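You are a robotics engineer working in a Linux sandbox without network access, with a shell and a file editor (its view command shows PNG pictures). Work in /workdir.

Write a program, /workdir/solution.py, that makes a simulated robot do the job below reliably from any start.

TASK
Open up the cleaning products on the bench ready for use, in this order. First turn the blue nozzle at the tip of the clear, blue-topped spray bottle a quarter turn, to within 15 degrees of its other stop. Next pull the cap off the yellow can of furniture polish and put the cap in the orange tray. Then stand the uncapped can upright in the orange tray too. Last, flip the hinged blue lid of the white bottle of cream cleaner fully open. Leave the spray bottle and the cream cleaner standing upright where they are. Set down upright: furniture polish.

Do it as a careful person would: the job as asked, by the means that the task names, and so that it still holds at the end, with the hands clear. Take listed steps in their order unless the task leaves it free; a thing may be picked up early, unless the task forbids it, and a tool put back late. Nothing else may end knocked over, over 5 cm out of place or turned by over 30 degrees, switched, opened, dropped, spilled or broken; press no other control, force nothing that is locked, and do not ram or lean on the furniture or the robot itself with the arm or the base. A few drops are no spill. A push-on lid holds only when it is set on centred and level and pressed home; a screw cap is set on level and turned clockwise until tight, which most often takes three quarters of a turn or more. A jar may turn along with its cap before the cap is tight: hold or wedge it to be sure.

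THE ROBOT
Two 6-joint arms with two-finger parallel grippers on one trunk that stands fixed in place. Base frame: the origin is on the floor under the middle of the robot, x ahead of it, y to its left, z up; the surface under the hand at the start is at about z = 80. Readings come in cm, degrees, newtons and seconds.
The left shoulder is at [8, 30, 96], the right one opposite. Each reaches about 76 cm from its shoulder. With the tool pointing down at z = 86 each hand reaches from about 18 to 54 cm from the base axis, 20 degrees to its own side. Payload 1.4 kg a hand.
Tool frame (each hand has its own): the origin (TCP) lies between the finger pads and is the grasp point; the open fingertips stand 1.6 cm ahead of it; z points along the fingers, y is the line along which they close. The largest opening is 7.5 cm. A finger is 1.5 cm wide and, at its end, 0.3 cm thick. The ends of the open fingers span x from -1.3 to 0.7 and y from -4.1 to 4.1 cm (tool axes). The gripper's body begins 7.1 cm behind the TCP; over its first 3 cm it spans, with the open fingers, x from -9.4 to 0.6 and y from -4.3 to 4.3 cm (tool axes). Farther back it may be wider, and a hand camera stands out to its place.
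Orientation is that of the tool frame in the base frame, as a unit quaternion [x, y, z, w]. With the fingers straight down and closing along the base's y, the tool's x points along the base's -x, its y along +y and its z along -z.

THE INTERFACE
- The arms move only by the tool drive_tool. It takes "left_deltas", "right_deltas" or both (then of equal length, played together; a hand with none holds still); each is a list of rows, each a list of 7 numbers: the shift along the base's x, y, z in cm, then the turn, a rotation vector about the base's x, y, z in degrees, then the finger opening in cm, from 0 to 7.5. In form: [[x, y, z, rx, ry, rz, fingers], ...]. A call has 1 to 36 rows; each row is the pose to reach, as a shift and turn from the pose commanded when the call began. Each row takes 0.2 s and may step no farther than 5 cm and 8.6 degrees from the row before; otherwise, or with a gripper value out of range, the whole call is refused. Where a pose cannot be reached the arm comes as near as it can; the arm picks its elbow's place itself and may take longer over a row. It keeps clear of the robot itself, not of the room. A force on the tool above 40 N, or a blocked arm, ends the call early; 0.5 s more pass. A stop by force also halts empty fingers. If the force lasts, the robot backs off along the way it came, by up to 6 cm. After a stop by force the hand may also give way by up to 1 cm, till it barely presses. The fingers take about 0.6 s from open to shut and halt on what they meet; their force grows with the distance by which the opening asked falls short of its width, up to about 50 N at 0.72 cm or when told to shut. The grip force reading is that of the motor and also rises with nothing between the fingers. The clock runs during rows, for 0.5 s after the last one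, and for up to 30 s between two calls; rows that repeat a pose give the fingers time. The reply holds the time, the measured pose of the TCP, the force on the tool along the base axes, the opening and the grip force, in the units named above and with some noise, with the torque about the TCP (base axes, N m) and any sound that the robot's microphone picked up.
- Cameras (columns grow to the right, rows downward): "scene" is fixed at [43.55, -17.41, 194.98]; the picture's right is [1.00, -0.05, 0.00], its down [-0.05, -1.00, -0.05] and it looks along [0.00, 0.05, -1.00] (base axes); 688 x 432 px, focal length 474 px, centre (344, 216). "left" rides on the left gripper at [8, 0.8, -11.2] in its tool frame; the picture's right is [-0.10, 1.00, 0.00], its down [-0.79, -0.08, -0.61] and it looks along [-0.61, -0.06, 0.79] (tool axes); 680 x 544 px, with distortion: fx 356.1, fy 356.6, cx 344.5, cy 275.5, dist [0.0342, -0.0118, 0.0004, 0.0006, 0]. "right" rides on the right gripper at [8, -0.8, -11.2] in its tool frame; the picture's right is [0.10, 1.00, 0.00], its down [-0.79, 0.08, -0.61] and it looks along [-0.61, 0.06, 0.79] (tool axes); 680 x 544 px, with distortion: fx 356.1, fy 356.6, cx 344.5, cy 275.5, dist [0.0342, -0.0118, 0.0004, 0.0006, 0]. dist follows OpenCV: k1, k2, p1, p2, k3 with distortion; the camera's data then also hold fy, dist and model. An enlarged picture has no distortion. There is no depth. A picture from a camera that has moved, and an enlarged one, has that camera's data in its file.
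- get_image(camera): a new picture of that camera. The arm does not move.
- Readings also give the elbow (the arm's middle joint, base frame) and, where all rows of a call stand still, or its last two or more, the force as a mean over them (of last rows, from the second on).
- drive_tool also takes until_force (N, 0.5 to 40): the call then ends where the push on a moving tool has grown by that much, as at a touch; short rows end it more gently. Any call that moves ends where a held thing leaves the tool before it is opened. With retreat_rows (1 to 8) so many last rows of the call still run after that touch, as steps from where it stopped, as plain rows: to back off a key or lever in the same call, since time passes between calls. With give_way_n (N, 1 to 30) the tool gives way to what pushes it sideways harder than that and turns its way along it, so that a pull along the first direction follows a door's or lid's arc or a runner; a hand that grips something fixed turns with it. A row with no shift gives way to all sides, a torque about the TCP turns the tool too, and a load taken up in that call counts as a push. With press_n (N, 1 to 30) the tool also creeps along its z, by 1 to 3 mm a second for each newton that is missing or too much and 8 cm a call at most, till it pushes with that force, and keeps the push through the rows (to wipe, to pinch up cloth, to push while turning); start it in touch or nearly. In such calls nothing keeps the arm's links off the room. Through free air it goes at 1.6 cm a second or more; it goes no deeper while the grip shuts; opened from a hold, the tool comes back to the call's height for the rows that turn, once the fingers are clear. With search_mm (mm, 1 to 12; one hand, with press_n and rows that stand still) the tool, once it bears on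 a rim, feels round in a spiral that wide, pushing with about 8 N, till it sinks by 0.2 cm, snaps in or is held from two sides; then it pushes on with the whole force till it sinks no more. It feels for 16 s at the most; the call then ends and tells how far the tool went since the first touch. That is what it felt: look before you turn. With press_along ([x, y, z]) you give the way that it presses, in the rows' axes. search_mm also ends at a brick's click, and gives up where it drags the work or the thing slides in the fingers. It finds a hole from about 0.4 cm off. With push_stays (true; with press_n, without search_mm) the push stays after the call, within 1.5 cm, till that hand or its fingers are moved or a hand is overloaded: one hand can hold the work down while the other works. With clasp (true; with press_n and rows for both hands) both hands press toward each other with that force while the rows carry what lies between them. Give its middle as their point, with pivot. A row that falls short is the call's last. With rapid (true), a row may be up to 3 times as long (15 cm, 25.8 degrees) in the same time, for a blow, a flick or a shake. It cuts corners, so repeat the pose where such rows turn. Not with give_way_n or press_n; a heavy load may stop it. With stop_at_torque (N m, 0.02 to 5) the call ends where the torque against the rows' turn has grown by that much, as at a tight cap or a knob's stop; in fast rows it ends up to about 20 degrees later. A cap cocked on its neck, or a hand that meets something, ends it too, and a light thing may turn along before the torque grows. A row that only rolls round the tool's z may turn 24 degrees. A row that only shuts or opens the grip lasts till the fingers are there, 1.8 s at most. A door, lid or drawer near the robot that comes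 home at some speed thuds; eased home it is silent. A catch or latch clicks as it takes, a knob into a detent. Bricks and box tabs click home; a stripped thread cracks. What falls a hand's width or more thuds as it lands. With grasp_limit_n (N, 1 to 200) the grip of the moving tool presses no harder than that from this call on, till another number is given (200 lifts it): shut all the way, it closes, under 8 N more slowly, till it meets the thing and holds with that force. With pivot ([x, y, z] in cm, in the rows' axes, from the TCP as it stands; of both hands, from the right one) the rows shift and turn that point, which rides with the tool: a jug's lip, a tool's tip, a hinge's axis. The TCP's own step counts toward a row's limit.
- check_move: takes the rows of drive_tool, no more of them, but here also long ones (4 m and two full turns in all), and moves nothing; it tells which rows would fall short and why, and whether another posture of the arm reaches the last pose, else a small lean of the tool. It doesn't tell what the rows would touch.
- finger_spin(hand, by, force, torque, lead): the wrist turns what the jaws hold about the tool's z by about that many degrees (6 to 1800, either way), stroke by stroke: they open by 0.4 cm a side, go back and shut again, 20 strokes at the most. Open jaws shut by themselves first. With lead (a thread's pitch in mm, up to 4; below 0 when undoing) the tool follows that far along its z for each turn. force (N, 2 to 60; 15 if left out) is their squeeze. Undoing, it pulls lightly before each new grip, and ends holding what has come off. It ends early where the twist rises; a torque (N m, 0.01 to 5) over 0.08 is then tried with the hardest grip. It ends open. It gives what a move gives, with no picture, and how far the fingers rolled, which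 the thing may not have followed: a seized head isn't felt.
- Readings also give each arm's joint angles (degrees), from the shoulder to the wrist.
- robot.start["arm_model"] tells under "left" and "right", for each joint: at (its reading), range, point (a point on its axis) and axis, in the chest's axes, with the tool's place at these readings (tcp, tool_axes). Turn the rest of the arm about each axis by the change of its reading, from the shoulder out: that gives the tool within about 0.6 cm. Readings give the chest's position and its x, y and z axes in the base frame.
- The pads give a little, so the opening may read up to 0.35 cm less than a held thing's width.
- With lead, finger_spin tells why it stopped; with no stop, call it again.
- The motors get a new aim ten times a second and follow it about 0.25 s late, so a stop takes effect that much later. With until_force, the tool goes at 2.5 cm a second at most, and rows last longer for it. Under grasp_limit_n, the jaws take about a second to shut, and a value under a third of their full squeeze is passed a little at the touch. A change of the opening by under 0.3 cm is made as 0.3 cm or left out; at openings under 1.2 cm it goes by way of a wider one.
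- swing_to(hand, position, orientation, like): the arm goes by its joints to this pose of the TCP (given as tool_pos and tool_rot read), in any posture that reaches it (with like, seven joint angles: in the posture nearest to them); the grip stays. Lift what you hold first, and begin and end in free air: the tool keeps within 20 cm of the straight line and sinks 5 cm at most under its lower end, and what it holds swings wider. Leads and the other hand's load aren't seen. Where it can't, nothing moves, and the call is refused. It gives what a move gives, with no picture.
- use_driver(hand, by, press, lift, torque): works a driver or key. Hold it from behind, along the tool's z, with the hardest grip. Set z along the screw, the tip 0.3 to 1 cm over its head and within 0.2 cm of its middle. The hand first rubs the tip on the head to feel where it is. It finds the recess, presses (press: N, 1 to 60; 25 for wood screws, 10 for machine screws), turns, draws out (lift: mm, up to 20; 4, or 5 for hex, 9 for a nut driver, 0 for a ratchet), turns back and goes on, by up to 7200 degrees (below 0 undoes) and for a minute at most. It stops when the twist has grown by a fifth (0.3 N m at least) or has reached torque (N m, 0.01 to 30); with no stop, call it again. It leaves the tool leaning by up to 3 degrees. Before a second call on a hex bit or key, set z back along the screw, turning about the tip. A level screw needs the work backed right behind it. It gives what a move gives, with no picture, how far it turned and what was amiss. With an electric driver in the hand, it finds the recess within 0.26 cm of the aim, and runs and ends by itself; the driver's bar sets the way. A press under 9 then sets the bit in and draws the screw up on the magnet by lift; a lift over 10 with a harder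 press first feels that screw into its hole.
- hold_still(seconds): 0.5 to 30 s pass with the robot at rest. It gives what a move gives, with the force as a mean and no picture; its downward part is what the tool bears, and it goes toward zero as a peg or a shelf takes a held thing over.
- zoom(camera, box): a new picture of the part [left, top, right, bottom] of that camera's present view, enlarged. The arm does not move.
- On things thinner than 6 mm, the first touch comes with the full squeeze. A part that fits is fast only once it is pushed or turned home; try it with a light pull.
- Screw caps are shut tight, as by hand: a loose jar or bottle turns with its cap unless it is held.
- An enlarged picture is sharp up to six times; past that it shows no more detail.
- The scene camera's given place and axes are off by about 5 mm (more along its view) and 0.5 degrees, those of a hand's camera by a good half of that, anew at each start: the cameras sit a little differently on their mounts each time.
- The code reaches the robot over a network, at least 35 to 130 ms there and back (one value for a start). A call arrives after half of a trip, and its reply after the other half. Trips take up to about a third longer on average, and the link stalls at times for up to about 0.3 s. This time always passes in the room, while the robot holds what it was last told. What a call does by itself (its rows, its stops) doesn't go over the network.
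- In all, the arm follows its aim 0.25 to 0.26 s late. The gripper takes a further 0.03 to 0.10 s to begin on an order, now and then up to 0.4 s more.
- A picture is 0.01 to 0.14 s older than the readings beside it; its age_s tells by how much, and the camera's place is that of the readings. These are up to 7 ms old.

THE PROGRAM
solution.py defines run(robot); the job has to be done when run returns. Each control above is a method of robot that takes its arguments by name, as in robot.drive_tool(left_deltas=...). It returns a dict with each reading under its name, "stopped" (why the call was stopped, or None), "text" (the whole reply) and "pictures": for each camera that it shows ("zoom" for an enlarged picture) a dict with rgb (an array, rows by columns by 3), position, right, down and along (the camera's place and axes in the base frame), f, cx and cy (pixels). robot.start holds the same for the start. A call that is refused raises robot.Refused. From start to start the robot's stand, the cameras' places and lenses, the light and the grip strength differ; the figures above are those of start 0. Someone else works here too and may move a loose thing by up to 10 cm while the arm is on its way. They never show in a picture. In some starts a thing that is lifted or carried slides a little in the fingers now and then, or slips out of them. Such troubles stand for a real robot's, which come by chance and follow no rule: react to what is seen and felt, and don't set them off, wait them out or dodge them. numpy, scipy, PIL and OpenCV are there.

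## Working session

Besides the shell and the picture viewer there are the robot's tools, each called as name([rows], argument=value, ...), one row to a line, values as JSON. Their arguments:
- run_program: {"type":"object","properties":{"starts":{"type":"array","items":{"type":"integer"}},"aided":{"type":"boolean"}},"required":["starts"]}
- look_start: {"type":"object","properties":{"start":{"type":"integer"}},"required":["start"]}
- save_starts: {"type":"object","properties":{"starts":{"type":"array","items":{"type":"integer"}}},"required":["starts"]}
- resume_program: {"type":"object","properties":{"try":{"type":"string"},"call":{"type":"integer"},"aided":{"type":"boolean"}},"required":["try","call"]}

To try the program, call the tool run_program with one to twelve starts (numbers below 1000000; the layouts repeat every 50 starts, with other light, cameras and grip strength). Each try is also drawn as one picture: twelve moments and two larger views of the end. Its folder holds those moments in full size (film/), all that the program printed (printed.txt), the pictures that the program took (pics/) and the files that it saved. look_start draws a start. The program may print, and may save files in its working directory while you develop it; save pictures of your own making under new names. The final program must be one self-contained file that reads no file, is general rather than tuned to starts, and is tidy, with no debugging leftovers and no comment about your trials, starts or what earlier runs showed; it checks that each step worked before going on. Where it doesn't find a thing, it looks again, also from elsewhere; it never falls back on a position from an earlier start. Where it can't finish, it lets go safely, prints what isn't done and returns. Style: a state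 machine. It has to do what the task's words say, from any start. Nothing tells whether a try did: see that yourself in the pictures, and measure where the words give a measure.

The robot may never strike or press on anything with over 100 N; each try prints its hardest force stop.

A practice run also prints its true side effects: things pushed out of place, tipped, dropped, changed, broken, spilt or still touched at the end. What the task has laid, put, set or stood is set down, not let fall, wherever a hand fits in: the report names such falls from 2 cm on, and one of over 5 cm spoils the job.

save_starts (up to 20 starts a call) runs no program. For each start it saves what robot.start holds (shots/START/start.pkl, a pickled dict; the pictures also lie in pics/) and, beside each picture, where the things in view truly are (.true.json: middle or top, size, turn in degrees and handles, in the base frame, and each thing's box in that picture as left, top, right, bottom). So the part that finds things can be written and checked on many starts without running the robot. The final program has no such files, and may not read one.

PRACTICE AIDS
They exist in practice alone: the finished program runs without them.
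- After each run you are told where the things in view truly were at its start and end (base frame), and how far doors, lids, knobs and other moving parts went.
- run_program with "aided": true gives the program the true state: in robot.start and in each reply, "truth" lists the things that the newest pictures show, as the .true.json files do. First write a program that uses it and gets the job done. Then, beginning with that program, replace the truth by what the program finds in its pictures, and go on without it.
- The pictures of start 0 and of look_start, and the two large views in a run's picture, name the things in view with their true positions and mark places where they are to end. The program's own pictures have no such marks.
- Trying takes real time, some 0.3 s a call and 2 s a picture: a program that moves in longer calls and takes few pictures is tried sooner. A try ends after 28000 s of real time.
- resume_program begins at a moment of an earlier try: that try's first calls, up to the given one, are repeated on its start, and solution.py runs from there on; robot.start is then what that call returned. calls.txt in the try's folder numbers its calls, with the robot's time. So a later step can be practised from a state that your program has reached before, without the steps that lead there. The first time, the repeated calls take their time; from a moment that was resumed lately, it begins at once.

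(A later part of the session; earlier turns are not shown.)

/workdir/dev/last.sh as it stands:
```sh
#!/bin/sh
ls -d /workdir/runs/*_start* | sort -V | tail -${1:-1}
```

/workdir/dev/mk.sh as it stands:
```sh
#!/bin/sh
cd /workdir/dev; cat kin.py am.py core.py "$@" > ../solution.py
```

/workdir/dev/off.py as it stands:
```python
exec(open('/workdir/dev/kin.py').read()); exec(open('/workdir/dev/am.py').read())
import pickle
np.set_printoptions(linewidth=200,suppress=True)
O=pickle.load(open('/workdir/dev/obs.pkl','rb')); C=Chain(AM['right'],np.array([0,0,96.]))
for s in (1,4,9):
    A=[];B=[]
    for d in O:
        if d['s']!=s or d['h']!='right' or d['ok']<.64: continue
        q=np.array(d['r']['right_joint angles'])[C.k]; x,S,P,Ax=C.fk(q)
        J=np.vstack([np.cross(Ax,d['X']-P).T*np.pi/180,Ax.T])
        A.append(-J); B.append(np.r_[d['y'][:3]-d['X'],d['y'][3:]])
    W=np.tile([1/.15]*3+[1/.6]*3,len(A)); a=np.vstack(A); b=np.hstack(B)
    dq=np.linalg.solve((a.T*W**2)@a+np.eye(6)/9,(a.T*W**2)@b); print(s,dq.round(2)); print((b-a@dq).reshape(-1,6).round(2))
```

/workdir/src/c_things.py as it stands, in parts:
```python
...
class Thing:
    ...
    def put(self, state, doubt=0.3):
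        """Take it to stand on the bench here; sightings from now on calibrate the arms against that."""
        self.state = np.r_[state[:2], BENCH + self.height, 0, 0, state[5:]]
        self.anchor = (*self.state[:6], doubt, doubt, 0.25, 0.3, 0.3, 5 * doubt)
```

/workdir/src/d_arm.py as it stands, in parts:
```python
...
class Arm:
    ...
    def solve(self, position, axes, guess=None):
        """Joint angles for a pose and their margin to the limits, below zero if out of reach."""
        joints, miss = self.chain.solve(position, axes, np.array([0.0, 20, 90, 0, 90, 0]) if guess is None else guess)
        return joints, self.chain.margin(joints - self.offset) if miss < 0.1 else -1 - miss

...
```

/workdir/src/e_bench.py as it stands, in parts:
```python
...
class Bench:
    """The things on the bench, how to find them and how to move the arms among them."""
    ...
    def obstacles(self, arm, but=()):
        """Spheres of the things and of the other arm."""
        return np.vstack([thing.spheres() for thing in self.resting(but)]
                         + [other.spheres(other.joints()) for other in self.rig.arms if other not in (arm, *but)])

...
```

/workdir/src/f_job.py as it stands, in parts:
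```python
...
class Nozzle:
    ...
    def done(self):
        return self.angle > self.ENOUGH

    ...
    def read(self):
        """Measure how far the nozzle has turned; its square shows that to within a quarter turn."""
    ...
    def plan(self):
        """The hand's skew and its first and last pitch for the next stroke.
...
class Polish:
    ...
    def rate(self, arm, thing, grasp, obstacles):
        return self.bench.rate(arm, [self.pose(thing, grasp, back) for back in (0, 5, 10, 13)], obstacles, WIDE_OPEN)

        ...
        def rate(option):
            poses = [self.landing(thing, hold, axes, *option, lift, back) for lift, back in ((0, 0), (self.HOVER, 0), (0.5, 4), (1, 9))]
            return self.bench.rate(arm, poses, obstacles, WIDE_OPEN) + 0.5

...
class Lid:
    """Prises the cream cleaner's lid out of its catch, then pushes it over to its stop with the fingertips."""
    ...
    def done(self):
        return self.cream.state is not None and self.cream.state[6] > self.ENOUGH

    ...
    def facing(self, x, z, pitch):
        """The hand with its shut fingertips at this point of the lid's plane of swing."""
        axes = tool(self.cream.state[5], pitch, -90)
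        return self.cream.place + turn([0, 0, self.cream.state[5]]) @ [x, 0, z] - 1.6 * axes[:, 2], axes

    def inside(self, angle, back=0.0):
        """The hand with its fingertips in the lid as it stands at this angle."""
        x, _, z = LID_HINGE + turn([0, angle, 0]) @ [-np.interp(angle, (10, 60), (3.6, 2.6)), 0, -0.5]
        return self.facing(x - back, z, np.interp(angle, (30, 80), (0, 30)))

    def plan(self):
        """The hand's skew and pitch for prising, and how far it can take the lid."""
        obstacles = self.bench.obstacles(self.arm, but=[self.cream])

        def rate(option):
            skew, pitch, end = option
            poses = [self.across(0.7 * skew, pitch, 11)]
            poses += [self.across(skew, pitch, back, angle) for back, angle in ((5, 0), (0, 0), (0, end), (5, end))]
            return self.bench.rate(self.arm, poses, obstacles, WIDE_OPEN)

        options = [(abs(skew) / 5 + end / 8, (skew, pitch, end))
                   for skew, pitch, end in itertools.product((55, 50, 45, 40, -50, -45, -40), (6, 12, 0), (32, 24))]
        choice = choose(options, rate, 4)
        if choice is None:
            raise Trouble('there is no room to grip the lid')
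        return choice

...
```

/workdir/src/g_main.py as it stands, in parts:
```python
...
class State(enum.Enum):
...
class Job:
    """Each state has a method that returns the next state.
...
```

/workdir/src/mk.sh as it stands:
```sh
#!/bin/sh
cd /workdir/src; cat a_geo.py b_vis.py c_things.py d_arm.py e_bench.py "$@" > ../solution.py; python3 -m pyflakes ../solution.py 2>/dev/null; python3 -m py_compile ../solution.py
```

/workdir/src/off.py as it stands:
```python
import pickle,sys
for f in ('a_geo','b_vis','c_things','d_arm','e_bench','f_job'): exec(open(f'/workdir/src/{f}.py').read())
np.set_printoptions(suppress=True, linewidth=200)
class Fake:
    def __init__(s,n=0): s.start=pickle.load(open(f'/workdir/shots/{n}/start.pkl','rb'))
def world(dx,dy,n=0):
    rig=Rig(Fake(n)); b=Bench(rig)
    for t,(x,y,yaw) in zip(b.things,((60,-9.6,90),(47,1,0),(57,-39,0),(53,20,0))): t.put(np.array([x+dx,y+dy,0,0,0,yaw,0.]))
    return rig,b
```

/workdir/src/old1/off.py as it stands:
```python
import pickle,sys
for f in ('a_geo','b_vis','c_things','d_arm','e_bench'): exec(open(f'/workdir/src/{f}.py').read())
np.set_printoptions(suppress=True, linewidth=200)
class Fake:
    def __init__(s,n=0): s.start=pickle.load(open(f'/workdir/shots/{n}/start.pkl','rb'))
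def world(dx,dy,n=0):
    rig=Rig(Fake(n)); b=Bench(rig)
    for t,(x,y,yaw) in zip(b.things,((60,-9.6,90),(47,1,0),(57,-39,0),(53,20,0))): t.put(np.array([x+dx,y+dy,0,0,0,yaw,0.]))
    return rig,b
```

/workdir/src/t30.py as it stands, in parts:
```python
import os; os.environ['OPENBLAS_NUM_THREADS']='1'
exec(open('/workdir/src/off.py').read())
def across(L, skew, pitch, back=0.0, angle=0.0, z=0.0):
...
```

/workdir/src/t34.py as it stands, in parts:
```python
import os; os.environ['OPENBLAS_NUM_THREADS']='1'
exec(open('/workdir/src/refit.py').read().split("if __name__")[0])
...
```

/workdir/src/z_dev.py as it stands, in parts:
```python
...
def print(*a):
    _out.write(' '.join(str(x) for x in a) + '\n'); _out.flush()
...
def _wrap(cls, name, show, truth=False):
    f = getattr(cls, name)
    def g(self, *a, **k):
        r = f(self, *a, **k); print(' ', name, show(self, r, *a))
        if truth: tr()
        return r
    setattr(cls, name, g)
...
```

run_program(starts=[1631,727,531,777,781,703], aided=true)

```text
start 1631: the program ran to its end; ended at 170 s after 161 calls; force stops 0; side effects: none; picture: runs/057_start1631/film.png
truly, at the start (base frame, cm): blue nozzle middle [65.0, 0.4, 106.4], turned to 0.0 degrees (shut 0.0, open 90.0); furniture polish can middle [52.0, 11.0, 89.7], turned -90.0 degrees; tray top [58.0, 30.0, 80.4], turned 0.0 degrees; cream cleaner flip lid middle [62.0, -29.0, 101.0], turned to -0.0 degrees (shut 0.0, open 150.0); plastic tray middle [58.0, 30.0, 82.6], turned 0.0 degrees; cream cleaner middle [62.0, -29.0, 90.3], turned -90.0 degrees; lid middle [52.0, 11.0, 99.0], turned -90.0 degrees; checked cloth middle [63.4, 31.0, 80.7], its own corners [[69.6, 37.7, 80.9], [69.2, 38.0, 81.0], [69.4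, 36.2, 81.3], [68.9, 36.1, 81.3]], 26% lying open; blue-topped spray bottle middle [65.0, -5.0, 90.7], turned -90.0 degrees; top drawer middle [69.0, 47.0, 68.6], slid to 0.0 (shut 0.0, open 47.5); spray head middle [65.0, -4.8, 94.1], turned -90.0 degrees; blue trigger middle [65.0, 0.5, 102.8], turned to -0.0 degrees (shut 0.0, open 30.0)
truly, at the end (base frame, cm): blue nozzle middle [65.0, 0.5, 106.4], turned to 81.9 degrees (shut 0.0, open 90.0); furniture polish can middle [52.0, 11.0, 89.7], turned -90.0 degrees; tray top [58.0, 30.0, 80.4], turned 0.0 degrees; cream cleaner flip lid middle [62.0, -29.0, 101.0], turned to -0.0 degrees (shut 0.0, open 150.0); cream cleaner middle [62.0, -29.0, 90.3], turned -90.0 degrees; plastic tray middle [58.0, 30.0, 82.6], turned 0.0 degrees
truly, parts that move: blue nozzle turns from 0 (shut) to 90 (open) degrees: 0 at the start, 0 to 81.9 on the way, 81.9 at the end; cream cleaner flip lid turns from 0 (shut) to 150 (open) degrees: -0 at the start, -0 to -0 on the way, -0 at the end; top drawer slides from 0 (shut) to 475 (open) mm: 0 at the start, 0 to 0 on the way, 0 at the end; blue trigger turns from 0 (shut) to 30 (open) degrees: -0 at the start, -0 to -0 on the way, -0 at the end

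start 727: the program ran to its end; ended at 119 s after 105 calls; force stops 0; side effects: none; picture: runs/057_start727/film.png
truly, at the start (base frame, cm): blue nozzle middle [65.0, 0.4, 106.4], turned to 0.0 degrees (shut 0.0, open 90.0); furniture polish can middle [52.0, 11.0, 89.7], turned -90.0 degrees; tray top [58.0, 30.0, 80.4], turned 0.0 degrees; cream cleaner flip lid middle [62.0, -29.0, 101.0], turned to -0.0 degrees (shut 0.0, open 150.0); plastic tray middle [58.0, 30.0, 82.6], turned 0.0 degrees; cream cleaner middle [62.0, -29.0, 90.3], turned -90.0 degrees; lid middle [52.0, 11.0, 99.0], turned -90.0 degrees; checked cloth middle [63.4, 31.0, 80.7], its own corners [[69.6, 37.7, 80.9], [69.2, 38.0, 81.0], [69.4, 36.2, 81.3], [68.9, 36.1, 81.3]], 26% lying open; blue-topped spray bottle middle [65.0, -5.0, 90.7], turned -90.0 degrees; spray head middle [65.0, -4.8, 94.1], turned -90.0 degrees; top drawer middle [69.0, 47.0, 68.6], slid to 0.0 (shut 0.0, open 47.5); blue trigger middle [65.0, 0.5, 102.8], turned to -0.0 degrees (shut 0.0, open 30.0)
truly, at the end (base frame, cm): blue nozzle middle [65.0, 0.4, 106.4], turned to 85.1 degrees (shut 0.0, open 90.0); furniture polish can middle [52.0, 11.0, 89.7], turned -90.0 degrees; tray top [58.0, 30.0, 80.4], turned 0.0 degrees; cream cleaner flip lid middle [62.0, -29.0, 101.0], turned to -0.0 degrees (shut 0.0, open 150.0); cream cleaner middle [62.0, -29.0, 90.3], turned -90.0 degrees; plastic tray middle [58.0, 30.0, 82.6], turned 0.0 degrees; lid middle [52.0, 11.0, 99.0], turned -90.0 degrees
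truly, parts that move: blue nozzle turns from 0 (shut) to 90 (open) degrees: 0 at the start, 0 to 85.1 on the way, 85.1 at the end; cream cleaner flip lid turns from 0 (shut) to 150 (open) degrees: -0 at the start, -0 to -0 on the way, -0 at the end; top drawer slides from 0 (shut) to 475 (open) mm: 0 at the start, 0 to 0 on the way, 0 at the end; blue trigger turns from 0 (shut) to 30 (open) degrees: -0 at the start, -0 to -0 on the way, -0 at the end

start 531: the program ran to its end; ended at 147 s after 137 calls; force stops 0; side effects: none; picture: runs/057_start531/film.png
truly, at the start (base frame, cm): blue nozzle middle [65.0, 0.4, 106.4], turned to 0.0 degrees (shut 0.0, open 90.0); furniture polish can middle [52.0, 11.0, 89.7], turned -90.0 degrees; tray top [58.0, 30.0, 80.4], turned 0.0 degrees; cream cleaner flip lid middle [62.0, -29.0, 101.0], turned to -0.0 degrees (shut 0.0, open 150.0); plastic tray middle [58.0, 30.0, 82.6], turned 0.0 degrees; cream cleaner middle [62.0, -29.0, 90.3], turned -90.0 degrees; lid middle [52.0, 11.0, 99.0], turned -90.0 degrees; checked cloth middle [63.4, 31.0, 80.7], its own corners [[69.6, 37.7, 80.9], [69.2, 38.0, 81.0], [69.4, 36.2, 81.3], [68.9, 36.1, 81.3]], 26% lying open; blue-topped spray bottle middle [65.0, -5.0, 90.7], turned -90.0 degrees; top drawer middle [69.0, 47.0, 68.6], slid to 0.0 (shut 0.0, open 47.5); spray head middle [65.0, -4.8, 94.1], turned -90.0 degrees; blue trigger middle [65.0, 0.5, 102.8], turned to -0.0 degrees (shut 0.0, open 30.0)
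truly, at the end (base frame, cm): blue nozzle middle [65.2, 0.7, 106.4], turned to 87.2 degrees (shut 0.0, open 90.0); furniture polish can middle [52.0, 11.0, 89.7], turned -90.0 degrees; tray top [58.0, 30.0, 80.4], turned 0.0 degrees; cream cleaner flip lid middle [62.0, -29.0, 101.0], turned to -0.0 degrees (shut 0.0, open 150.0); cream cleaner middle [62.0, -29.0, 90.3], turned -90.0 degrees; plastic tray middle [58.0, 30.0, 82.6], turned 0.0 degrees
truly, parts that move: blue nozzle turns from 0 (shut) to 90 (open) degrees: 0 at the start, 0 to 87.3 on the way, 87.2 at the end; cream cleaner flip lid turns from 0 (shut) to 150 (open) degrees: -0 at the start, -0 to -0 on the way, -0 at the end; top drawer slides from 0 (shut) to 475 (open) mm: 0 at the start, 0 to 0 on the way, 0 at the end; blue trigger turns from 0 (shut) to 30 (open) degrees: -0 at the start, -0 to -0 on the way, -0 at the end

start 777: the program ran to its end; ended at 119 s after 106 calls; force stops 0; side effects: none; picture: runs/057_start777/film.png
truly, at the start (base frame, cm): blue nozzle middle [65.0, 0.4, 106.4], turned to 0.0 degrees (shut 0.0, open 90.0); furniture polish can middle [52.0, 11.0, 89.7], turned -90.0 degrees; tray top [58.0, 30.0, 80.4], turned 0.0 degrees; cream cleaner flip lid middle [62.0, -29.0, 101.0], turned to -0.0 degrees (shut 0.0, open 150.0); plastic tray middle [58.0, 30.0, 82.6], turned 0.0 degrees; cream cleaner middle [62.0, -29.0, 90.3], turned -90.0 degrees; lid middle [52.0, 11.0, 99.0], turned -90.0 degrees; checked cloth middle [63.4, 31.0, 80.7], its own corners [[69.6, 37.7, 80.9], [69.2, 38.0, 81.0], [69.4, 36.2, 81.3], [68.9, 36.1, 81.3]], 26% lying open; blue-topped spray bottle middle [65.0, -5.0, 90.7], turned -90.0 degrees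; spray head middle [65.0, -4.8, 94.1], turned -90.0 degrees; top drawer middle [69.0, 47.0, 68.6], slid to 0.0 (shut 0.0, open 47.5); blue trigger middle [65.0, 0.5, 102.8], turned to -0.0 degrees (shut 0.0, open 30.0)
truly, at the end (base frame, cm): blue nozzle middle [65.0, 0.4, 106.4], turned to 85.4 degrees (shut 0.0, open 90.0); furniture polish can middle [52.0, 11.0, 89.7], turned -90.0 degrees; tray top [58.0, 30.0, 80.4], turned 0.0 degrees; cream cleaner flip lid middle [62.0, -29.0, 101.0], turned to -0.0 degrees (shut 0.0, open 150.0); cream cleaner middle [62.0, -29.0, 90.3], turned -90.0 degrees; plastic tray middle [58.0, 30.0, 82.6], turned 0.0 degrees; lid middle [52.0, 11.0, 99.0], turned -90.0 degrees
truly, parts that move: blue nozzle turns from 0 (shut) to 90 (open) degrees: 0 at the start, 0 to 85.4 on the way, 85.4 at the end; cream cleaner flip lid turns from 0 (shut) to 150 (open) degrees: -0 at the start, -0 to -0 on the way, -0 at the end; top drawer slides from 0 (shut) to 475 (open) mm: 0 at the start, 0 to 0 on the way, 0 at the end; blue trigger turns from 0 (shut) to 30 (open) degrees: -0 at the start, -0 to -0 on the way, -0 at the end

start 781: the program ran to its end; ended at 153 s after 136 calls; force stops 0; side effects: none; picture: runs/057_start781/film.png
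truly, at the start (base frame, cm): blue nozzle middle [65.0, 0.4, 106.4], turned to 0.0 degrees (shut 0.0, open 90.0); furniture polish can middle [52.0, 11.0, 89.7], turned -90.0 degrees; tray top [58.0, 30.0, 80.4], turned 0.0 degrees; cream cleaner flip lid middle [62.0, -29.0, 101.0], turned to -0.0 degrees (shut 0.0, open 150.0); plastic tray middle [58.0, 30.0, 82.6], turned 0.0 degrees; cream cleaner middle [62.0, -29.0, 90.3], turned -90.0 degrees; lid middle [52.0, 11.0, 99.0], turned -90.0 degrees; checked cloth middle [63.4, 31.0, 80.7], its own corners [[69.6, 37.7, 80.9], [69.2, 38.0, 81.0], [69.4, 36.2, 81.3], [68.9, 36.1, 81.3]], 26% lying open; blue-topped spray bottle middle [65.0, -5.0, 90.7], turned -90.0 degrees; spray head middle [65.0, -4.8, 94.1], turned -90.0 degrees; top drawer middle [69.0, 47.0, 68.6], slid to 0.0 (shut 0.0, open 47.5); blue trigger middle [65.0, 0.5, 102.8], turned to -0.0 degrees (shut 0.0, open 30.0)
truly, at the end (base frame, cm): blue nozzle middle [64.7, 0.3, 106.4], turned to 85.9 degrees (shut 0.0, open 90.0); furniture polish can middle [52.0, 11.0, 89.7], turned -90.0 degrees; tray top [58.0, 30.0, 80.4], turned 0.0 degrees; cream cleaner flip lid middle [62.0, -29.0, 101.0], turned to -0.0 degrees (shut 0.0, open 150.0); cream cleaner middle [62.0, -29.0, 90.3], turned -90.0 degrees; plastic tray middle [58.0, 30.0, 82.6], turned 0.0 degrees; lid middle [52.0, 11.0, 99.0], turned -90.0 degrees
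truly, parts that move: blue nozzle turns from 0 (shut) to 90 (open) degrees: 0 at the start, 0 to 85.9 on the way, 85.9 at the end; cream cleaner flip lid turns from 0 (shut) to 150 (open) degrees: -0 at the start, -0 to -0 on the way, -0 at the end; top drawer slides from 0 (shut) to 475 (open) mm: 0 at the start, 0 to 0 on the way, 0 at the end; blue trigger turns from 0 (shut) to 30 (open) degrees: -0 at the start, -0 to -0 on the way, -0 at the end

start 703: the program ran to its end; ended at 183 s after 168 calls; force stops 0; side effects: none; picture: runs/057_start703/film.png
truly, at the start (base frame, cm): blue nozzle middle [65.0, -4.6, 106.4], turned to 0.0 degrees (shut 0.0, open 90.0); furniture polish can middle [52.0, 6.0, 89.7], turned -90.0 degrees; tray top [58.0, 25.0, 80.4], turned 0.0 degrees; cream cleaner flip lid middle [62.0, -34.0, 101.0], turned to -0.0 degrees (shut 0.0, open 150.0); plastic tray middle [58.0, 25.0, 82.6], turned 0.0 degrees; cream cleaner middle [62.0, -34.0, 90.3], turned -90.0 degrees; checked cloth middle [63.4, 26.0, 80.7], its own corners [[69.6, 32.7, 80.9], [69.2, 33.0, 81.0], [69.4, 31.2, 81.3], [68.9, 31.1, 81.3]], 26% lying open; lid middle [52.0, 6.0, 99.0], turned -90.0 degrees; blue-topped spray bottle middle [65.0, -10.0, 90.7], turned -90.0 degrees; spray head middle [65.0, -9.8, 94.1], turned -90.0 degrees; top drawer middle [69.0, 42.0, 68.6], slid to 0.0 (shut 0.0, open 47.5); blue trigger middle [65.0, -4.5, 102.8], turned to -0.0 degrees (shut 0.0, open 30.0)
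truly, at the end (base frame, cm): blue nozzle middle [65.0, -4.4, 106.4], turned to 82.6 degrees (shut 0.0, open 90.0); furniture polish can middle [52.0, 6.0, 89.7], turned -90.0 degrees; tray top [58.0, 25.0, 80.4], turned 0.0 degrees; cream cleaner flip lid middle [62.0, -34.0, 101.0], turned to -0.0 degrees (shut 0.0, open 150.0); cream cleaner middle [62.0, -34.0, 90.3], turned -90.0 degrees
truly, parts that move: blue nozzle turns from 0 (shut) to 90 (open) degrees: 0 at the start, 0 to 82.6 on the way, 82.6 at the end; cream cleaner flip lid turns from 0 (shut) to 150 (open) degrees: -0 at the start, -0 to -0 on the way, -0 at the end; top drawer slides from 0 (shut) to 475 (open) mm: 0 at the start, 0 to 0 on the way, 0 at the end; blue trigger turns from 0 (shut) to 30 (open) degrees: -0 at the start, -0 to -0 on the way, -0 at the end
```

```bash
cd /workdir; for d in $(dev/last.sh 6); do echo == $d; grep -h "PEEK\|  read\|Could" $d/out.txt | cut -c1-170; done
```

```text
== /workdir/runs/057_start531
  read 0.2(0.0)
PEEK pitch 34-2 [65.4, 0.4, 106.4] 32.1 -90.0 1 [-0.   0.1 -0. ] 1.48
PEEK aside [65.0, 0.4, 106.4] 32.1 -90.0 0 [-0.8 -0.1 -0.4] 3.0
  read 32.2(32.1)
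PEEK pitch 34-14 [65.3, 0.3, 106.5] 53.3 -91.0 1 [-0.  -0.   0.1] 1.41
PEEK aside [65.1, 0.5, 106.4] 53.3 -91.0 0 [-1.  -0.1 -0.2] 3.03
  read 53.6(53.3)
PEEK pitch 34-14 [65.2, 0.4, 106.4] 72.6 -91.0 0 [ 0.1 -0.1  0.2] 1.26
PEEK aside [65.2, 0.6, 106.4] 72.6 -91.0 0 [-0.9 -0.3 -0.3] 2.96
  read 73.3(72.6)
PEEK pitch 30-14 [65.5, 0.7, 106.4] 87.3 -91.0 1 [0.1 0.1 0.1] 1.33
PEEK aside [65.2, 0.7, 106.4] 87.2 -92.0 0 [-0.8 -0.4 -0.3] 3.03
  read 88.4(87.2)
== /workdir/runs/057_start703
  read 0.5(0.0)
PEEK pitch 38-14 [65.2, -4.6, 106.4] 24.7 -90.0 0 [-0.   0.1  0.1] 1.47
PEEK aside [65.0, -4.6, 106.4] 24.7 -90.0 0 [-0.8 -0.2 -0.1] 2.97
  read 23.9(24.7)
PEEK pitch 38-14 [65.2, -4.5, 106.4] 48.7 -92.0 0 [-0.   0.   0.1] 1.44
PEEK aside [65.2, -4.5, 106.4] 48.8 -92.0 0 [-1.  -0.  -0.2] 3.04
  read 49.1(48.8)
PEEK pitch 38-14 [65.2, -4.5, 106.4] 72.2 -92.0 0 [-0.   0.   0.1] 1.26
PEEK aside [65.2, -4.4, 106.4] 72.2 -92.0 0 [-1.1 -0.3 -0.6] 3.04
  read 73.8(72.2)
PEEK pitch 34-19 [65.2, -4.5, 106.4] 78.0 -91.0 0 [0. 0. 0.] 1.26
PEEK aside [65.1, -4.4, 106.4] 78.0 -91.0 0 [-0.7 -0.3 -0.2] 2.97
  read 80.3(78.0)
PEEK pitch 22-14 [65.1, -4.3, 106.4] 82.6 -90.0 0 [-0.1  0.1  0. ] 1.29
PEEK aside [65.0, -4.4, 106.4] 82.6 -90.0 0 [-1.  -0.1 -0.2] 2.97
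  read 84.4(82.6)
== /workdir/runs/057_start727
  read 0.1(0.0)
PEEK pitch 30-14 [65.0, 0.3, 106.4] 13.3 -90.0 0 [-0.1  0.   0.1] 1.4
PEEK aside [65.0, 0.4, 106.4] 13.2 -90.0 0 [-0.9 -0.4 -0.3] 3.01
  read 13.2(13.2)
PEEK pitch 34--2 [64.9, 0.2, 106.4] 48.7 -90.0 0 [-0.1 -0.1  0.1] 1.46
PEEK aside [65.0, 0.4, 106.4] 48.7 -90.0 0 [-0.9 -0.3 -0.5] 2.95
  read 48.7(48.7)
PEEK pitch 34--2 [65.0, 0.3, 106.5] 85.1 -90.0 0 [-0.1 -0.1  0.1] 1.24
PEEK aside [65.0, 0.4, 106.4] 85.1 -90.0 0 [-0.9 -0.4 -0.4] 2.95
  read 85.9(85.1)
== /workdir/runs/057_start777
  read 0.3(0.0)
PEEK pitch 34--2 [65.0, 0.3, 106.4] 35.1 -90.0 0 [-0.1  0.   0.2] 1.46
PEEK aside [65.0, 0.4, 106.4] 35.1 -90.0 0 [-0.9 -0.4 -0.9] 2.96
  read 35.0(35.1)
PEEK pitch 34--2 [64.9, 0.2, 106.5] 70.6 -90.0 0 [-0.1 -0.   0.3] 1.4
PEEK aside [65.0, 0.4, 106.4] 70.6 -90.0 0 [-0.9 -0.4 -0.7] 2.98
  read 71.3(70.6)
PEEK pitch 30-14 [65.0, 0.4, 106.4] 85.4 -90.0 0 [-0.1  0.1  0.2] 1.3
PEEK aside [65.0, 0.4, 106.4] 85.4 -90.0 0 [-0.9 -0.4 -0.3] 3.0
  read 86.4(85.4)
== /workdir/runs/057_start781
  read 0.3(0.0)
PEEK pitch 34--2 [65.2, 0.3, 106.4] 30.2 -88.0 1 [-0.2 -0.   0.1] 1.45
PEEK aside [64.9, 0.3, 106.4] 30.2 -89.0 0 [-0.9 -0.4 -0.7] 3.04
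  read 30.7(30.2)
PEEK pitch 34--6 [65.0, 0.2, 106.4] 70.8 -89.0 0 [-0.1 -0.1  0.1] 1.44
PEEK aside [64.9, 0.3, 106.4] 70.8 -89.0 0 [-0.8 -0.1 -1.1] 3.04
  read 71.4(70.8)
PEEK pitch 34-16 [64.8, 0.3, 106.4] 79.3 -87.0 0 [0.1 0.1 0.1] 1.27
PEEK aside [64.7, 0.3, 106.4] 79.3 -87.0 0 [-0.9 -0.4 -0.7] 2.98
  read 81.1(79.3)
PEEK pitch 18-10 [64.7, 0.3, 106.4] 85.9 -87.0 0 [-0.1  0.   0.1] 1.27
PEEK aside [64.7, 0.3, 106.4] 85.9 -87.0 0 [-1.  -0.4 -0.3] 2.98
  read 86.6(85.9)
== /workdir/runs/057_start1631
  read 0.4(0.0)
PEEK pitch 34-2 [65.1, 0.3, 106.5] 26.1 -89.0 1 [-0.2 -0.1  0.1] 1.46
PEEK aside [64.8, 0.5, 106.4] 26.1 -89.0 0 [-1.  -0.5 -0.8] 2.96
  read 26.0(26.1)
PEEK pitch 34--2 [64.8, 0.4, 106.5] 62.3 -90.0 1 [-0.2 -0.1  0.1] 1.43
PEEK aside [65.0, 0.5, 106.4] 62.5 -90.0 0 [-1.  -0.4 -0.3] 3.03
  read 62.3(62.5)
PEEK pitch 34-14 [65.2, 0.6, 106.4] 79.4 -90.0 0 [-0.1 -0.1  0.1] 1.29
PEEK aside [65.0, 0.5, 106.4] 79.6 -90.0 0 [-0.9 -0.5 -0.4] 2.99
  read 81.0(79.6)
PEEK pitch 30-21 [65.1, 0.5, 106.4] 81.7 -89.0 0 [-0.1 -0.   0.1] 1.36
PEEK aside [65.0, 0.5, 106.4] 81.7 -89.0 0 [-0.9 -0.2 -0.2] 2.96
  read 83.8(81.7)
PEEK pitch 22-14 [65.0, 0.5, 106.4] 81.9 -89.0 0 [-0.  -0.   0.2] 1.26
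PEEK aside [65.0, 0.5, 106.4] 81.9 -89.0 0 [-0.8 -0.5 -0.3] 2.96
  read 84.2(81.9)
```

```bash
cd /workdir/src; cat > t35.py <<'E'
import os; os.environ['OPENBLAS_NUM_THREADS']='1'
exec(open('/workdir/src/off.py').read())
rig,b=world(0,0)
rig.left.motors=lambda: rig.left.solve(*Bench.PARKED['left'])[0]
lid=Lid(b); arm=rig.right
print('rows: x, cols: y', list(range(-50,-17,4)))
for x in range(42,74,3):
    row=[]
    for y in range(-50,-17,4):
        # the spray bottle stays at the usual place relative to the nearest stand
        dx=np.clip(x-57,-5,5); dy=np.clip(y+39,0,10)
        for t,(X,Y,yaw) in zip(b.things,((60,-9.6,90),(47,16,0),(57,-39,0),(53,20,0))): t.put(np.array([X+dx,Y+dy,0,0,0,yaw,0.]))
        b.cream.put(np.array([x,y,0,0,0,0,0.]))
        try: p=lid.plan(); s='%3d/%2d/%2d'%p
        except Trouble: s='   ---   '
        poses=[lid.facing(-13,1,16),lid.facing(-6,3.5,10),lid.inside(24,3),lid.inside(24)]+[lid.inside(a) for a in (60,100,140,167,179)]
        r=b.rate(arm,poses,b.obstacles(arm,but=[b.cream]),0)
        row.append(s+('+' if r>1 else '~' if r>-5 else '!'))
    print(x,*row)
E
time python3 t35.py
```

```text
rows: x, cols: y [-50, -46, -42, -38, -34, -30, -26, -22, -18]
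42  55/ 6/32!  55/ 6/32!  55/ 6/32!  55/ 6/32!  55/12/32! -50/12/32! -50/12/32! -50/ 6/32+ -50/ 6/32+
45  55/ 6/32!  55/ 6/32+  55/ 6/32+  55/ 6/32!  55/12/32! -50/12/32! -50/ 6/32+ -50/ 6/32+ -50/ 6/32+
48  55/ 6/32+  55/ 6/32+  55/ 6/32+  55/ 6/32+  55/12/32+  50/12/32+ -50/ 6/32+ -50/ 6/32+ -50/ 6/32+
51  55/ 6/32+  55/ 6/32+  55/ 6/32+  55/ 6/32+  55/ 6/32+  55/12/24+ -50/ 6/32+ -50/ 6/32+ -50/ 6/32+
54  55/ 6/32+  55/ 6/32+  55/ 6/32+  55/ 6/32+  55/ 6/32+  55/12/24+ -50/ 6/32+ -50/ 6/32+ -50/ 6/32+
57  55/ 6/32+  55/ 6/32+  55/ 6/32+  55/ 6/32+  55/ 6/32+  50/ 6/32+ -50/ 6/32+ -50/ 6/32+ -50/ 6/32+
60  55/ 6/32+  55/ 6/32+  55/ 6/32+  55/ 6/32+  55/ 0/32+  55/ 0/32+ -50/ 6/32+ -50/ 6/32+ -50/ 6/32+
63  55/ 6/32+  55/ 6/32+  55/ 6/32+  55/ 0/32+  55/ 0/32+  50/ 0/32+ -50/ 0/32+ -50/ 6/32+ -50/ 6/32+
66  55/ 0/32+  55/ 0/32+  55/ 0/32+  55/ 0/24+  55/ 0/24+  55/ 0/24+ -50/ 6/24+ -50/ 0/32+ -50/ 0/32~
69  55/ 0/24+  55/ 0/24+  55/ 0/24+  50/ 0/24+  50/ 0/24+  45/ 0/24+ -50/ 0/24+ -50/ 0/24+ -50/ 0/24~
72    ---   !  40/ 0/24+  40/ 0/24+  40/ 0/24+    ---   +    ---   +    ---   + -40/ 0/24+ -40/ 0/24!
real	0m9.999s
user	0m9.885s
sys	0m0.076s
```

```bash
cd /workdir/src; cat > t36.py <<'E'
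import os; os.environ['OPENBLAS_NUM_THREADS']='1'
exec(open('/workdir/src/off.py').read())
rig,b=world(0,0)
lid=Lid(b); arm=rig.right
for x,y in ((42,-38),(42,-30),(45,-34),(45,-30),(48,-30),(52,-29)):
        b.cream.put(np.array([x,y,0,0,0,0,0.]))
        poses=[lid.facing(-13,1,16),lid.facing(-13,5,30),lid.facing(-9,3,20),lid.facing(-6,3.5,10),lid.inside(24,3),lid.inside(24)]+[lid.inside(a) for a in (60,100,140,167,179)]
        print(x,y,[round(float(arm.solve(*p)[1])) for p in poses], arm.solve(*poses[0])[0].round())
print(arm.chain.low,arm.chain.high)
E
python3 t36.py
```

```text
42 -38 [8, 14, 20, 11, -3, 2, 22, 23, 24, 24, 24] [ -33.  -80.  163.   26.   58. -100.]
42 -30 [10, 28, 20, 11, -3, 2, 22, 34, 33, 33, 33] [ 39. -78. 163.  25. 127. -77.]
45 -34 [10, 29, 20, 13, 1, 7, 25, 28, 28, 28, 28] [  3. -73. 165.  15.  93. -89.]
45 -30 [11, 34, 21, 14, 2, 8, 26, 33, 33, 33, 33] [ 27. -68. 164.  12. 116. -82.]
48 -30 [12, 36, 23, 17, 8, 14, 31, 32, 32, 32, 32] [ 21. -56. 163.   0. 110. -84.]
52 -29 [15, 37, 28, 24, 17, 19, 31, 33, 33, 32, 32] [ 19. -40. 160. -13. 108. -84.]
[-148.  -88.   22.  -88.    2. -118.] [173. 118. 175.  88. 178. 118.]
```

```bash
cd /workdir/src; sed 's/(55, 50, 45, 40, -50, -45, -40)/(-50, -45, -40)/' f_job.py > f_tmp.py; cat > z_lid6.py <<'E'

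Job.undone = lambda self: {} if self.lid.done() else {State.LID: [self.bench.cream]}
_wrap(Lid, 'plan', lambda s, r: r)
E
./mk.sh f_tmp.py g_main.py z_dev.py z_lid6.py; rm f_tmp.py
```

```text
(no output)
```

run_program(starts=[709,727,704], aided=true)

```text
start 709: the program ran to its end; ended at 85 s after 66 calls; force stops 0; side effects: none; picture: runs/058_start709/film.png
truly, at the start (base frame, cm): blue nozzle middle [55.0, 0.4, 106.4], turned to 0.0 degrees (shut 0.0, open 90.0); furniture polish can middle [42.0, 11.0, 89.7], turned -90.0 degrees; tray top [48.0, 30.0, 80.4], turned 0.0 degrees; cream cleaner flip lid middle [52.0, -29.0, 101.0], turned to -0.0 degrees (shut 0.0, open 150.0); plastic tray middle [48.0, 30.0, 82.6], turned 0.0 degrees; checked cloth middle [53.4, 31.0, 80.7], its own corners [[59.6, 37.7, 80.9], [59.2, 38.0, 81.0], [59.4, 36.2, 81.3], [58.9, 36.1, 81.3]], 26% lying open; cream cleaner middle [52.0, -29.0, 90.3], turned -90.0 degrees; lid middle [42.0, 11.0, 99.0], turned -90.0 degrees; blue-topped spray bottle middle [55.0, -5.0, 90.7], turned -90.0 degrees; blue trigger middle [55.0, 0.5, 102.8], turned to -0.0 degrees (shut 0.0, open 30.0); spray head middle [55.0, -4.8, 94.1], turned -90.0 degrees; measuring jug middle [82.5, 25.0, 87.2], turned 110.0 degrees
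truly, at the end (base frame, cm): blue nozzle middle [55.0, 0.4, 106.4], turned to 0.0 degrees (shut 0.0, open 90.0); furniture polish can middle [42.0, 11.0, 89.7], turned -90.0 degrees; tray top [48.0, 30.0, 80.4], turned 0.0 degrees; cream cleaner flip lid middle [55.8, -28.8, 101.4], turned to 150.0 degrees (shut 0.0, open 150.0); cream cleaner middle [51.8, -29.1, 90.3], turned -86.0 degrees; plastic tray middle [48.0, 30.0, 82.6], turned 0.0 degrees; lid middle [42.0, 11.0, 99.0], turned -90.0 degrees; checked cloth middle [53.4, 31.0, 80.7], its own corners [[59.6, 37.7, 80.9], [59.2, 38.0, 81.0], [59.4, 36.2, 81.3], [58.9, 36.1, 81.3]], 26% lying open; spray head middle [55.0, -4.8, 94.1], turned -90.0 degrees
truly, parts that move: blue nozzle turns from 0 (shut) to 90 (open) degrees: 0 at the start, 0 to 0 on the way, 0 at the end; cream cleaner flip lid turns from 0 (shut) to 150 (open) degrees: -0 at the start, -0 to 150 on the way, 150 at the end; blue trigger turns from 0 (shut) to 30 (open) degrees: -0 at the start, -0 to -0 on the way, -0 at the end; kitchen cleaner trigger turns from 0 (shut) to 20 (open) degrees: -0 at the start, -0 to -0 on the way, -0 at the end

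start 727: the program ran to its end; ended at 84 s after 61 calls; force stops 0; side effects: none; picture: runs/058_start727/film.png
truly, at the start (base frame, cm): blue nozzle middle [65.0, 0.4, 106.4], turned to 0.0 degrees (shut 0.0, open 90.0); furniture polish can middle [52.0, 11.0, 89.7], turned -90.0 degrees; tray top [58.0, 30.0, 80.4], turned 0.0 degrees; cream cleaner flip lid middle [62.0, -29.0, 101.0], turned to -0.0 degrees (shut 0.0, open 150.0); plastic tray middle [58.0, 30.0, 82.6], turned 0.0 degrees; cream cleaner middle [62.0, -29.0, 90.3], turned -90.0 degrees; lid middle [52.0, 11.0, 99.0], turned -90.0 degrees; checked cloth middle [63.4, 31.0, 80.7], its own corners [[69.6, 37.7, 80.9], [69.2, 38.0, 81.0], [69.4, 36.2, 81.3], [68.9, 36.1, 81.3]], 26% lying open; blue-topped spray bottle middle [65.0, -5.0, 90.7], turned -90.0 degrees; spray head middle [65.0, -4.8, 94.1], turned -90.0 degrees; top drawer middle [69.0, 47.0, 68.6], slid to 0.0 (shut 0.0, open 47.5); blue trigger middle [65.0, 0.5, 102.8], turned to -0.0 degrees (shut 0.0, open 30.0)
truly, at the end (base frame, cm): blue nozzle middle [65.0, 0.4, 106.4], turned to 0.0 degrees (shut 0.0, open 90.0); furniture polish can middle [52.0, 11.0, 89.7], turned -90.0 degrees; tray top [58.0, 30.0, 80.4], turned 0.0 degrees; cream cleaner flip lid middle [65.8, -28.4, 101.4], turned to 150.0 degrees (shut 0.0, open 150.0); cream cleaner middle [61.9, -28.9, 90.3], turned -83.0 degrees; plastic tray middle [58.0, 30.0, 82.6], turned 0.0 degrees
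truly, parts that move: blue nozzle turns from 0 (shut) to 90 (open) degrees: 0 at the start, 0 to 0 on the way, 0 at the end; cream cleaner flip lid turns from 0 (shut) to 150 (open) degrees: -0 at the start, -0 to 150 on the way, 150 at the end; top drawer slides from 0 (shut) to 475 (open) mm: 0 at the start, 0 to 0 on the way, 0 at the end; blue trigger turns from 0 (shut) to 30 (open) degrees: -0 at the start, -0 to -0 on the way, -0 at the end; kitchen cleaner trigger turns from 0 (shut) to 20 (open) degrees: -0 at the start, -0 to -0 on the way, -0 at the end

start 704: the program ran to its end; ended at 87 s after 62 calls; force stops 0; side effects: none; picture: runs/058_start704/film.png
truly, at the start (base frame, cm): blue nozzle middle [60.0, -4.6, 106.4], turned to 0.0 degrees (shut 0.0, open 90.0); furniture polish can middle [47.0, 6.0, 89.7], turned -90.0 degrees; tray top [53.0, 25.0, 80.4], turned 0.0 degrees; cream cleaner flip lid middle [57.0, -34.0, 101.0], turned to -0.0 degrees (shut 0.0, open 150.0); plastic tray middle [53.0, 25.0, 82.6], turned 0.0 degrees; cream cleaner middle [57.0, -34.0, 90.3], turned -90.0 degrees; checked cloth middle [58.4, 26.0, 80.7], its own corners [[64.6, 32.7, 80.9], [64.2, 33.0, 81.0], [64.4, 31.2, 81.3], [63.9, 31.1, 81.3]], 26% lying open; lid middle [47.0, 6.0, 99.0], turned -90.0 degrees; blue-topped spray bottle middle [60.0, -10.0, 90.7], turned -90.0 degrees; spray head middle [60.0, -9.8, 94.1], turned -90.0 degrees; blue trigger middle [60.0, -4.5, 102.8], turned to -0.0 degrees (shut 0.0, open 30.0); second drawer middle [64.0, 42.0, 56.4], slid to 0.0 (shut 0.0, open 47.5)
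truly, at the end (base frame, cm): blue nozzle middle [60.0, -4.6, 106.4], turned to 0.0 degrees (shut 0.0, open 90.0); furniture polish can middle [47.0, 6.0, 89.7], turned -90.0 degrees; tray top [53.0, 25.0, 80.4], turned 0.0 degrees; cream cleaner flip lid middle [60.8, -33.6, 101.4], turned to 150.0 degrees (shut 0.0, open 150.0); cream cleaner middle [56.9, -34.1, 90.3], turned -84.0 degrees; plastic tray middle [53.0, 25.0, 82.6], turned 0.0 degrees; spray head middle [60.0, -9.8, 94.1], turned -90.0 degrees
truly, parts that move: blue nozzle turns from 0 (shut) to 90 (open) degrees: 0 at the start, 0 to 0 on the way, 0 at the end; cream cleaner flip lid turns from 0 (shut) to 150 (open) degrees: -0 at the start, -0 to 150 on the way, 150 at the end; blue trigger turns from 0 (shut) to 30 (open) degrees: -0 at the start, -0 to -0 on the way, -0 at the end; second drawer slides from 0 (shut) to 475 (open) mm: 0 at the start, 0 to 0 on the way, 0 at the end; kitchen cleaner trigger turns from 0 (shut) to 20 (open) degrees: -0 at the start, -0 to -0 on the way, -0 at the end
```

```bash
cd /workdir; for d in $(dev/last.sh 3); do echo == $d; grep -h "  plan\|  look\|Could\|   T " $d/out.txt | grep -v "^   T$" | sed 's/.*flip=/flip=/' | cut -c1-150; done
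```

```text
== /workdir/runs/058_start704
flip=[57.0, -34.0, 101.0]/-0.0 cream=[57.0, -34.0, 90.3]/0 tray=[53.0, 25.0, 82.6]/0
  plan (-50, 0, 32)
  plan (-50, 0, 32)
  look 30.1
flip=[57.3, -34.0, 102.0]/29.7 cream=[56.9, -34.1, 90.3]/0
  look 150.7
flip=[60.8, -33.6, 101.4]/150.0
== /workdir/runs/058_start709
flip=[52.0, -29.0, 101.0]/-0.0 cream=[52.0, -29.0, 90.3]/0 tray=[48.0, 30.0, 82.6]/0
  plan (-50, 6, 32)
  plan (-50, 12, 32)
  look 20.2
flip=[52.0, -29.1, 101.7]/19.9 cream=[51.8, -29.1, 90.3]/0
  look 150.2
flip=[55.8, -28.8, 101.4]/150.0
== /workdir/runs/058_start727
flip=[62.0, -29.0, 101.0]/-0.0 cream=[62.0, -29.0, 90.3]/0 tray=[58.0, 30.0, 82.6]/0
  plan (-50, 0, 32)
  plan (-50, 0, 32)
  look 30.7
flip=[62.3, -28.8, 102.0]/30.3 cream=[61.9, -28.9, 90.3]/0
  look 150.4
flip=[65.8, -28.4, 101.4]/150.0
```

```bash
cd /workdir/src; ./mk.sh f_job.py g_main.py; cd ..; python3 -m pyflakes solution.py; wc solution.py; awk 'length>130{print FILENAME": "FNR": "length}' solution.py; python3 - <<'E'
import ast,re,collections
src=open('/workdir/solution.py').read(); t=ast.parse(src)
names=set()
for n in ast.walk(t):
    if isinstance(n,(ast.FunctionDef,ast.ClassDef)): names.add(n.name)
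    if isinstance(n,ast.Name) and isinstance(n.ctx,ast.Store): names.add(n.id)
    if isinstance(n,ast.Attribute) and isinstance(n.ctx,ast.Store): names.add(n.attr)
    if isinstance(n,ast.arg): names.add(n.arg)
print([n for n in names if len(re.findall(r'\b'+n+r'\b',src))<2])
print(re.findall(r'.*(?:open\(|truth|pickle|import os).*',src))
E
grep -n "^$" -c solution.py; grep -n -B3 -A1 "^# -----" solution.py | head -60
```

```text
 1643  9785 83111 solution.py
solution.py: 933: 141
solution.py: 1261: 136
[]
[]
260
33-    """A load has to be set down and taken anew."""
34-
35-
36:# ---------------------------------------------------------------- geometry
37-
--
166-        return min((joints - self.low).min(), (self.high - joints).min())
167-
168-
169:# ---------------------------------------------------------------- pictures
170-
--
390-        return sorted((self.refine(view, *start, spread) for start in starts),
391-                      key=lambda fit: self.habit * abs(fit[0][5]) - fit[1])
392-
393:# ---------------------------------------------------------------- the things
394-
--
493-        self.state = np.r_[state[:2], BENCH + self.height, 0, 0, state[5:]]
494-        self.anchor = (*self.state[:6], doubt, doubt, 0.25, 0.3, 0.3, 5 * doubt)
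495-
496:# ---------------------------------------------------------------- the arms
497-
--
751-                raise Trouble(f'a move was stopped: {stopped}')
752-
753-
754:# ---------------------------------------------------------------- finding things and ways among them
755-
--
1009-        self.travel(arm, arm.solve(*self.PARKED[arm.side])[0])
1010-
1011-
1012:# ---------------------------------------------------------------- the work on each thing
1013-
--
1489-            raise Trouble(f'the lid stands at {angle:.0f} degrees')
1490-
1491-
1492:# ---------------------------------------------------------------- the state machine
1493-
python3.13: No module named pyflakes
```

```bash
cd /workdir/src; for f in a_geo b_vis c_things d_arm e_bench f_job g_main; do awk -v f=$f 'length>120{print f":"FNR": "$0}' $f.py; done; for m in collections contextlib enum itertools cv2 block_diag least_squares ConvexHull cdist Rotation; do echo -n "$m $(grep -c $m ../solution.py); "; done
```

```text
b_vis:216:         """The fits that grow out of these guesses, best first; spread is the doubt about the prior, else about each guess."""
c_things:9:                     block((-0.67, 0.67), (-0.35, 0.35), [0.79]), block((-0.35, 0.35), (-0.67, 0.67), [0.79])])[:, [2, 0, 1]]
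c_things:24: CAN_HEAD = [lathe((2.72, -2.9), (2.3, -1.85), (1.5, -0.8)), lathe((1.53, -0.8), (1.53, -0.5)), lathe((0.78, -0.5), (0.75, 0.7))]
c_things:31: TRAY = Shape('orange', [np.vstack([rounded(13.5, 11.3, 2.2, 0), rounded(13.5, 11.3, 2.2, -0.6), rounded(11.7, 9.5, 2, -5.2)])],
c_things:33: TRAY_WALLS = [np.vstack([block((side * 12.2, side * 13.6), (-11.3, 11.3), [0.4]), block([side * 11.5], (-9.5, 9.5), [-5])])
c_things:35: TRAY_WALLS += [np.vstack([block((-13.5, 13.5), (side * 10, side * 11.4), [0.4]), block((-11.7, 11.7), [side * 9.3], [-5])])
d_arm:244:             size = max(max(np.linalg.norm(a[0] - b[0]) / 4.2, np.linalg.norm(turn_of(a[1] @ b[1].T)) / 7.2) for a, b in pairs)
d_arm:250:                 deltas[f'{arm.side}_deltas'] = [np.r_[position - start, turn_of(axes @ start_axes.T), arm.opening].tolist()
e_bench:59:             if near and whole.depth(middle) > 10 and thing.patch[0] < len(patch) / whole.scale(middle) ** 2 < thing.patch[1]:
e_bench:181:         guesses = [np.r_[expected[:6] + np.r_[sightline * stretch, unit(sightline) * twist * roll], angle] for stretch, roll, angle in tries]
f_job:61:             rates = [self.bench.rate(self.arm, [self.pose(pitch, skew, *offset) for offset in ((0.5, 0), (1.5, 2), (8, 2))],
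f_job:70:                     options.append((merit - abs(skew - 15) / 20 - abs(first - stroke / 2 - 18) / 40, skew, first, first - stroke))
f_job:159:                     spheres = np.vstack([arm.spheres(arm.solve(*self.pose(self.can, grasp, back))[0], 6.5) for back in (0, 5)])
f_job:211:                 options.append((min(self.rate(arm, thing, grasp, obstacles[arm]), 3) - 3 * askew, arm, grasp, hold, axes))
f_job:251:             poses = [self.landing(thing, hold, axes, *option, lift, back) for lift, back in ((0, 0), (self.HOVER, 0), (0.5, 4), (1, 9))]
f_job:261:         rim = turn([[0, 0, facing + aside] for aside in range(-50, 51, 4)]) @ (WALL_RIM if self.bench.loose else CAP_RIM)
f_job:284:         return arm.held.shape.points(arm.held.state)[:, 2].min() - BENCH - 0.6 * (arm.held is self.can and arm.held.stands)
collections 2; contextlib 4; enum 6; itertools 11; cv2 16; block_diag 2; least_squares 2; ConvexHull 3; cdist 3; Rotation 8; 
```

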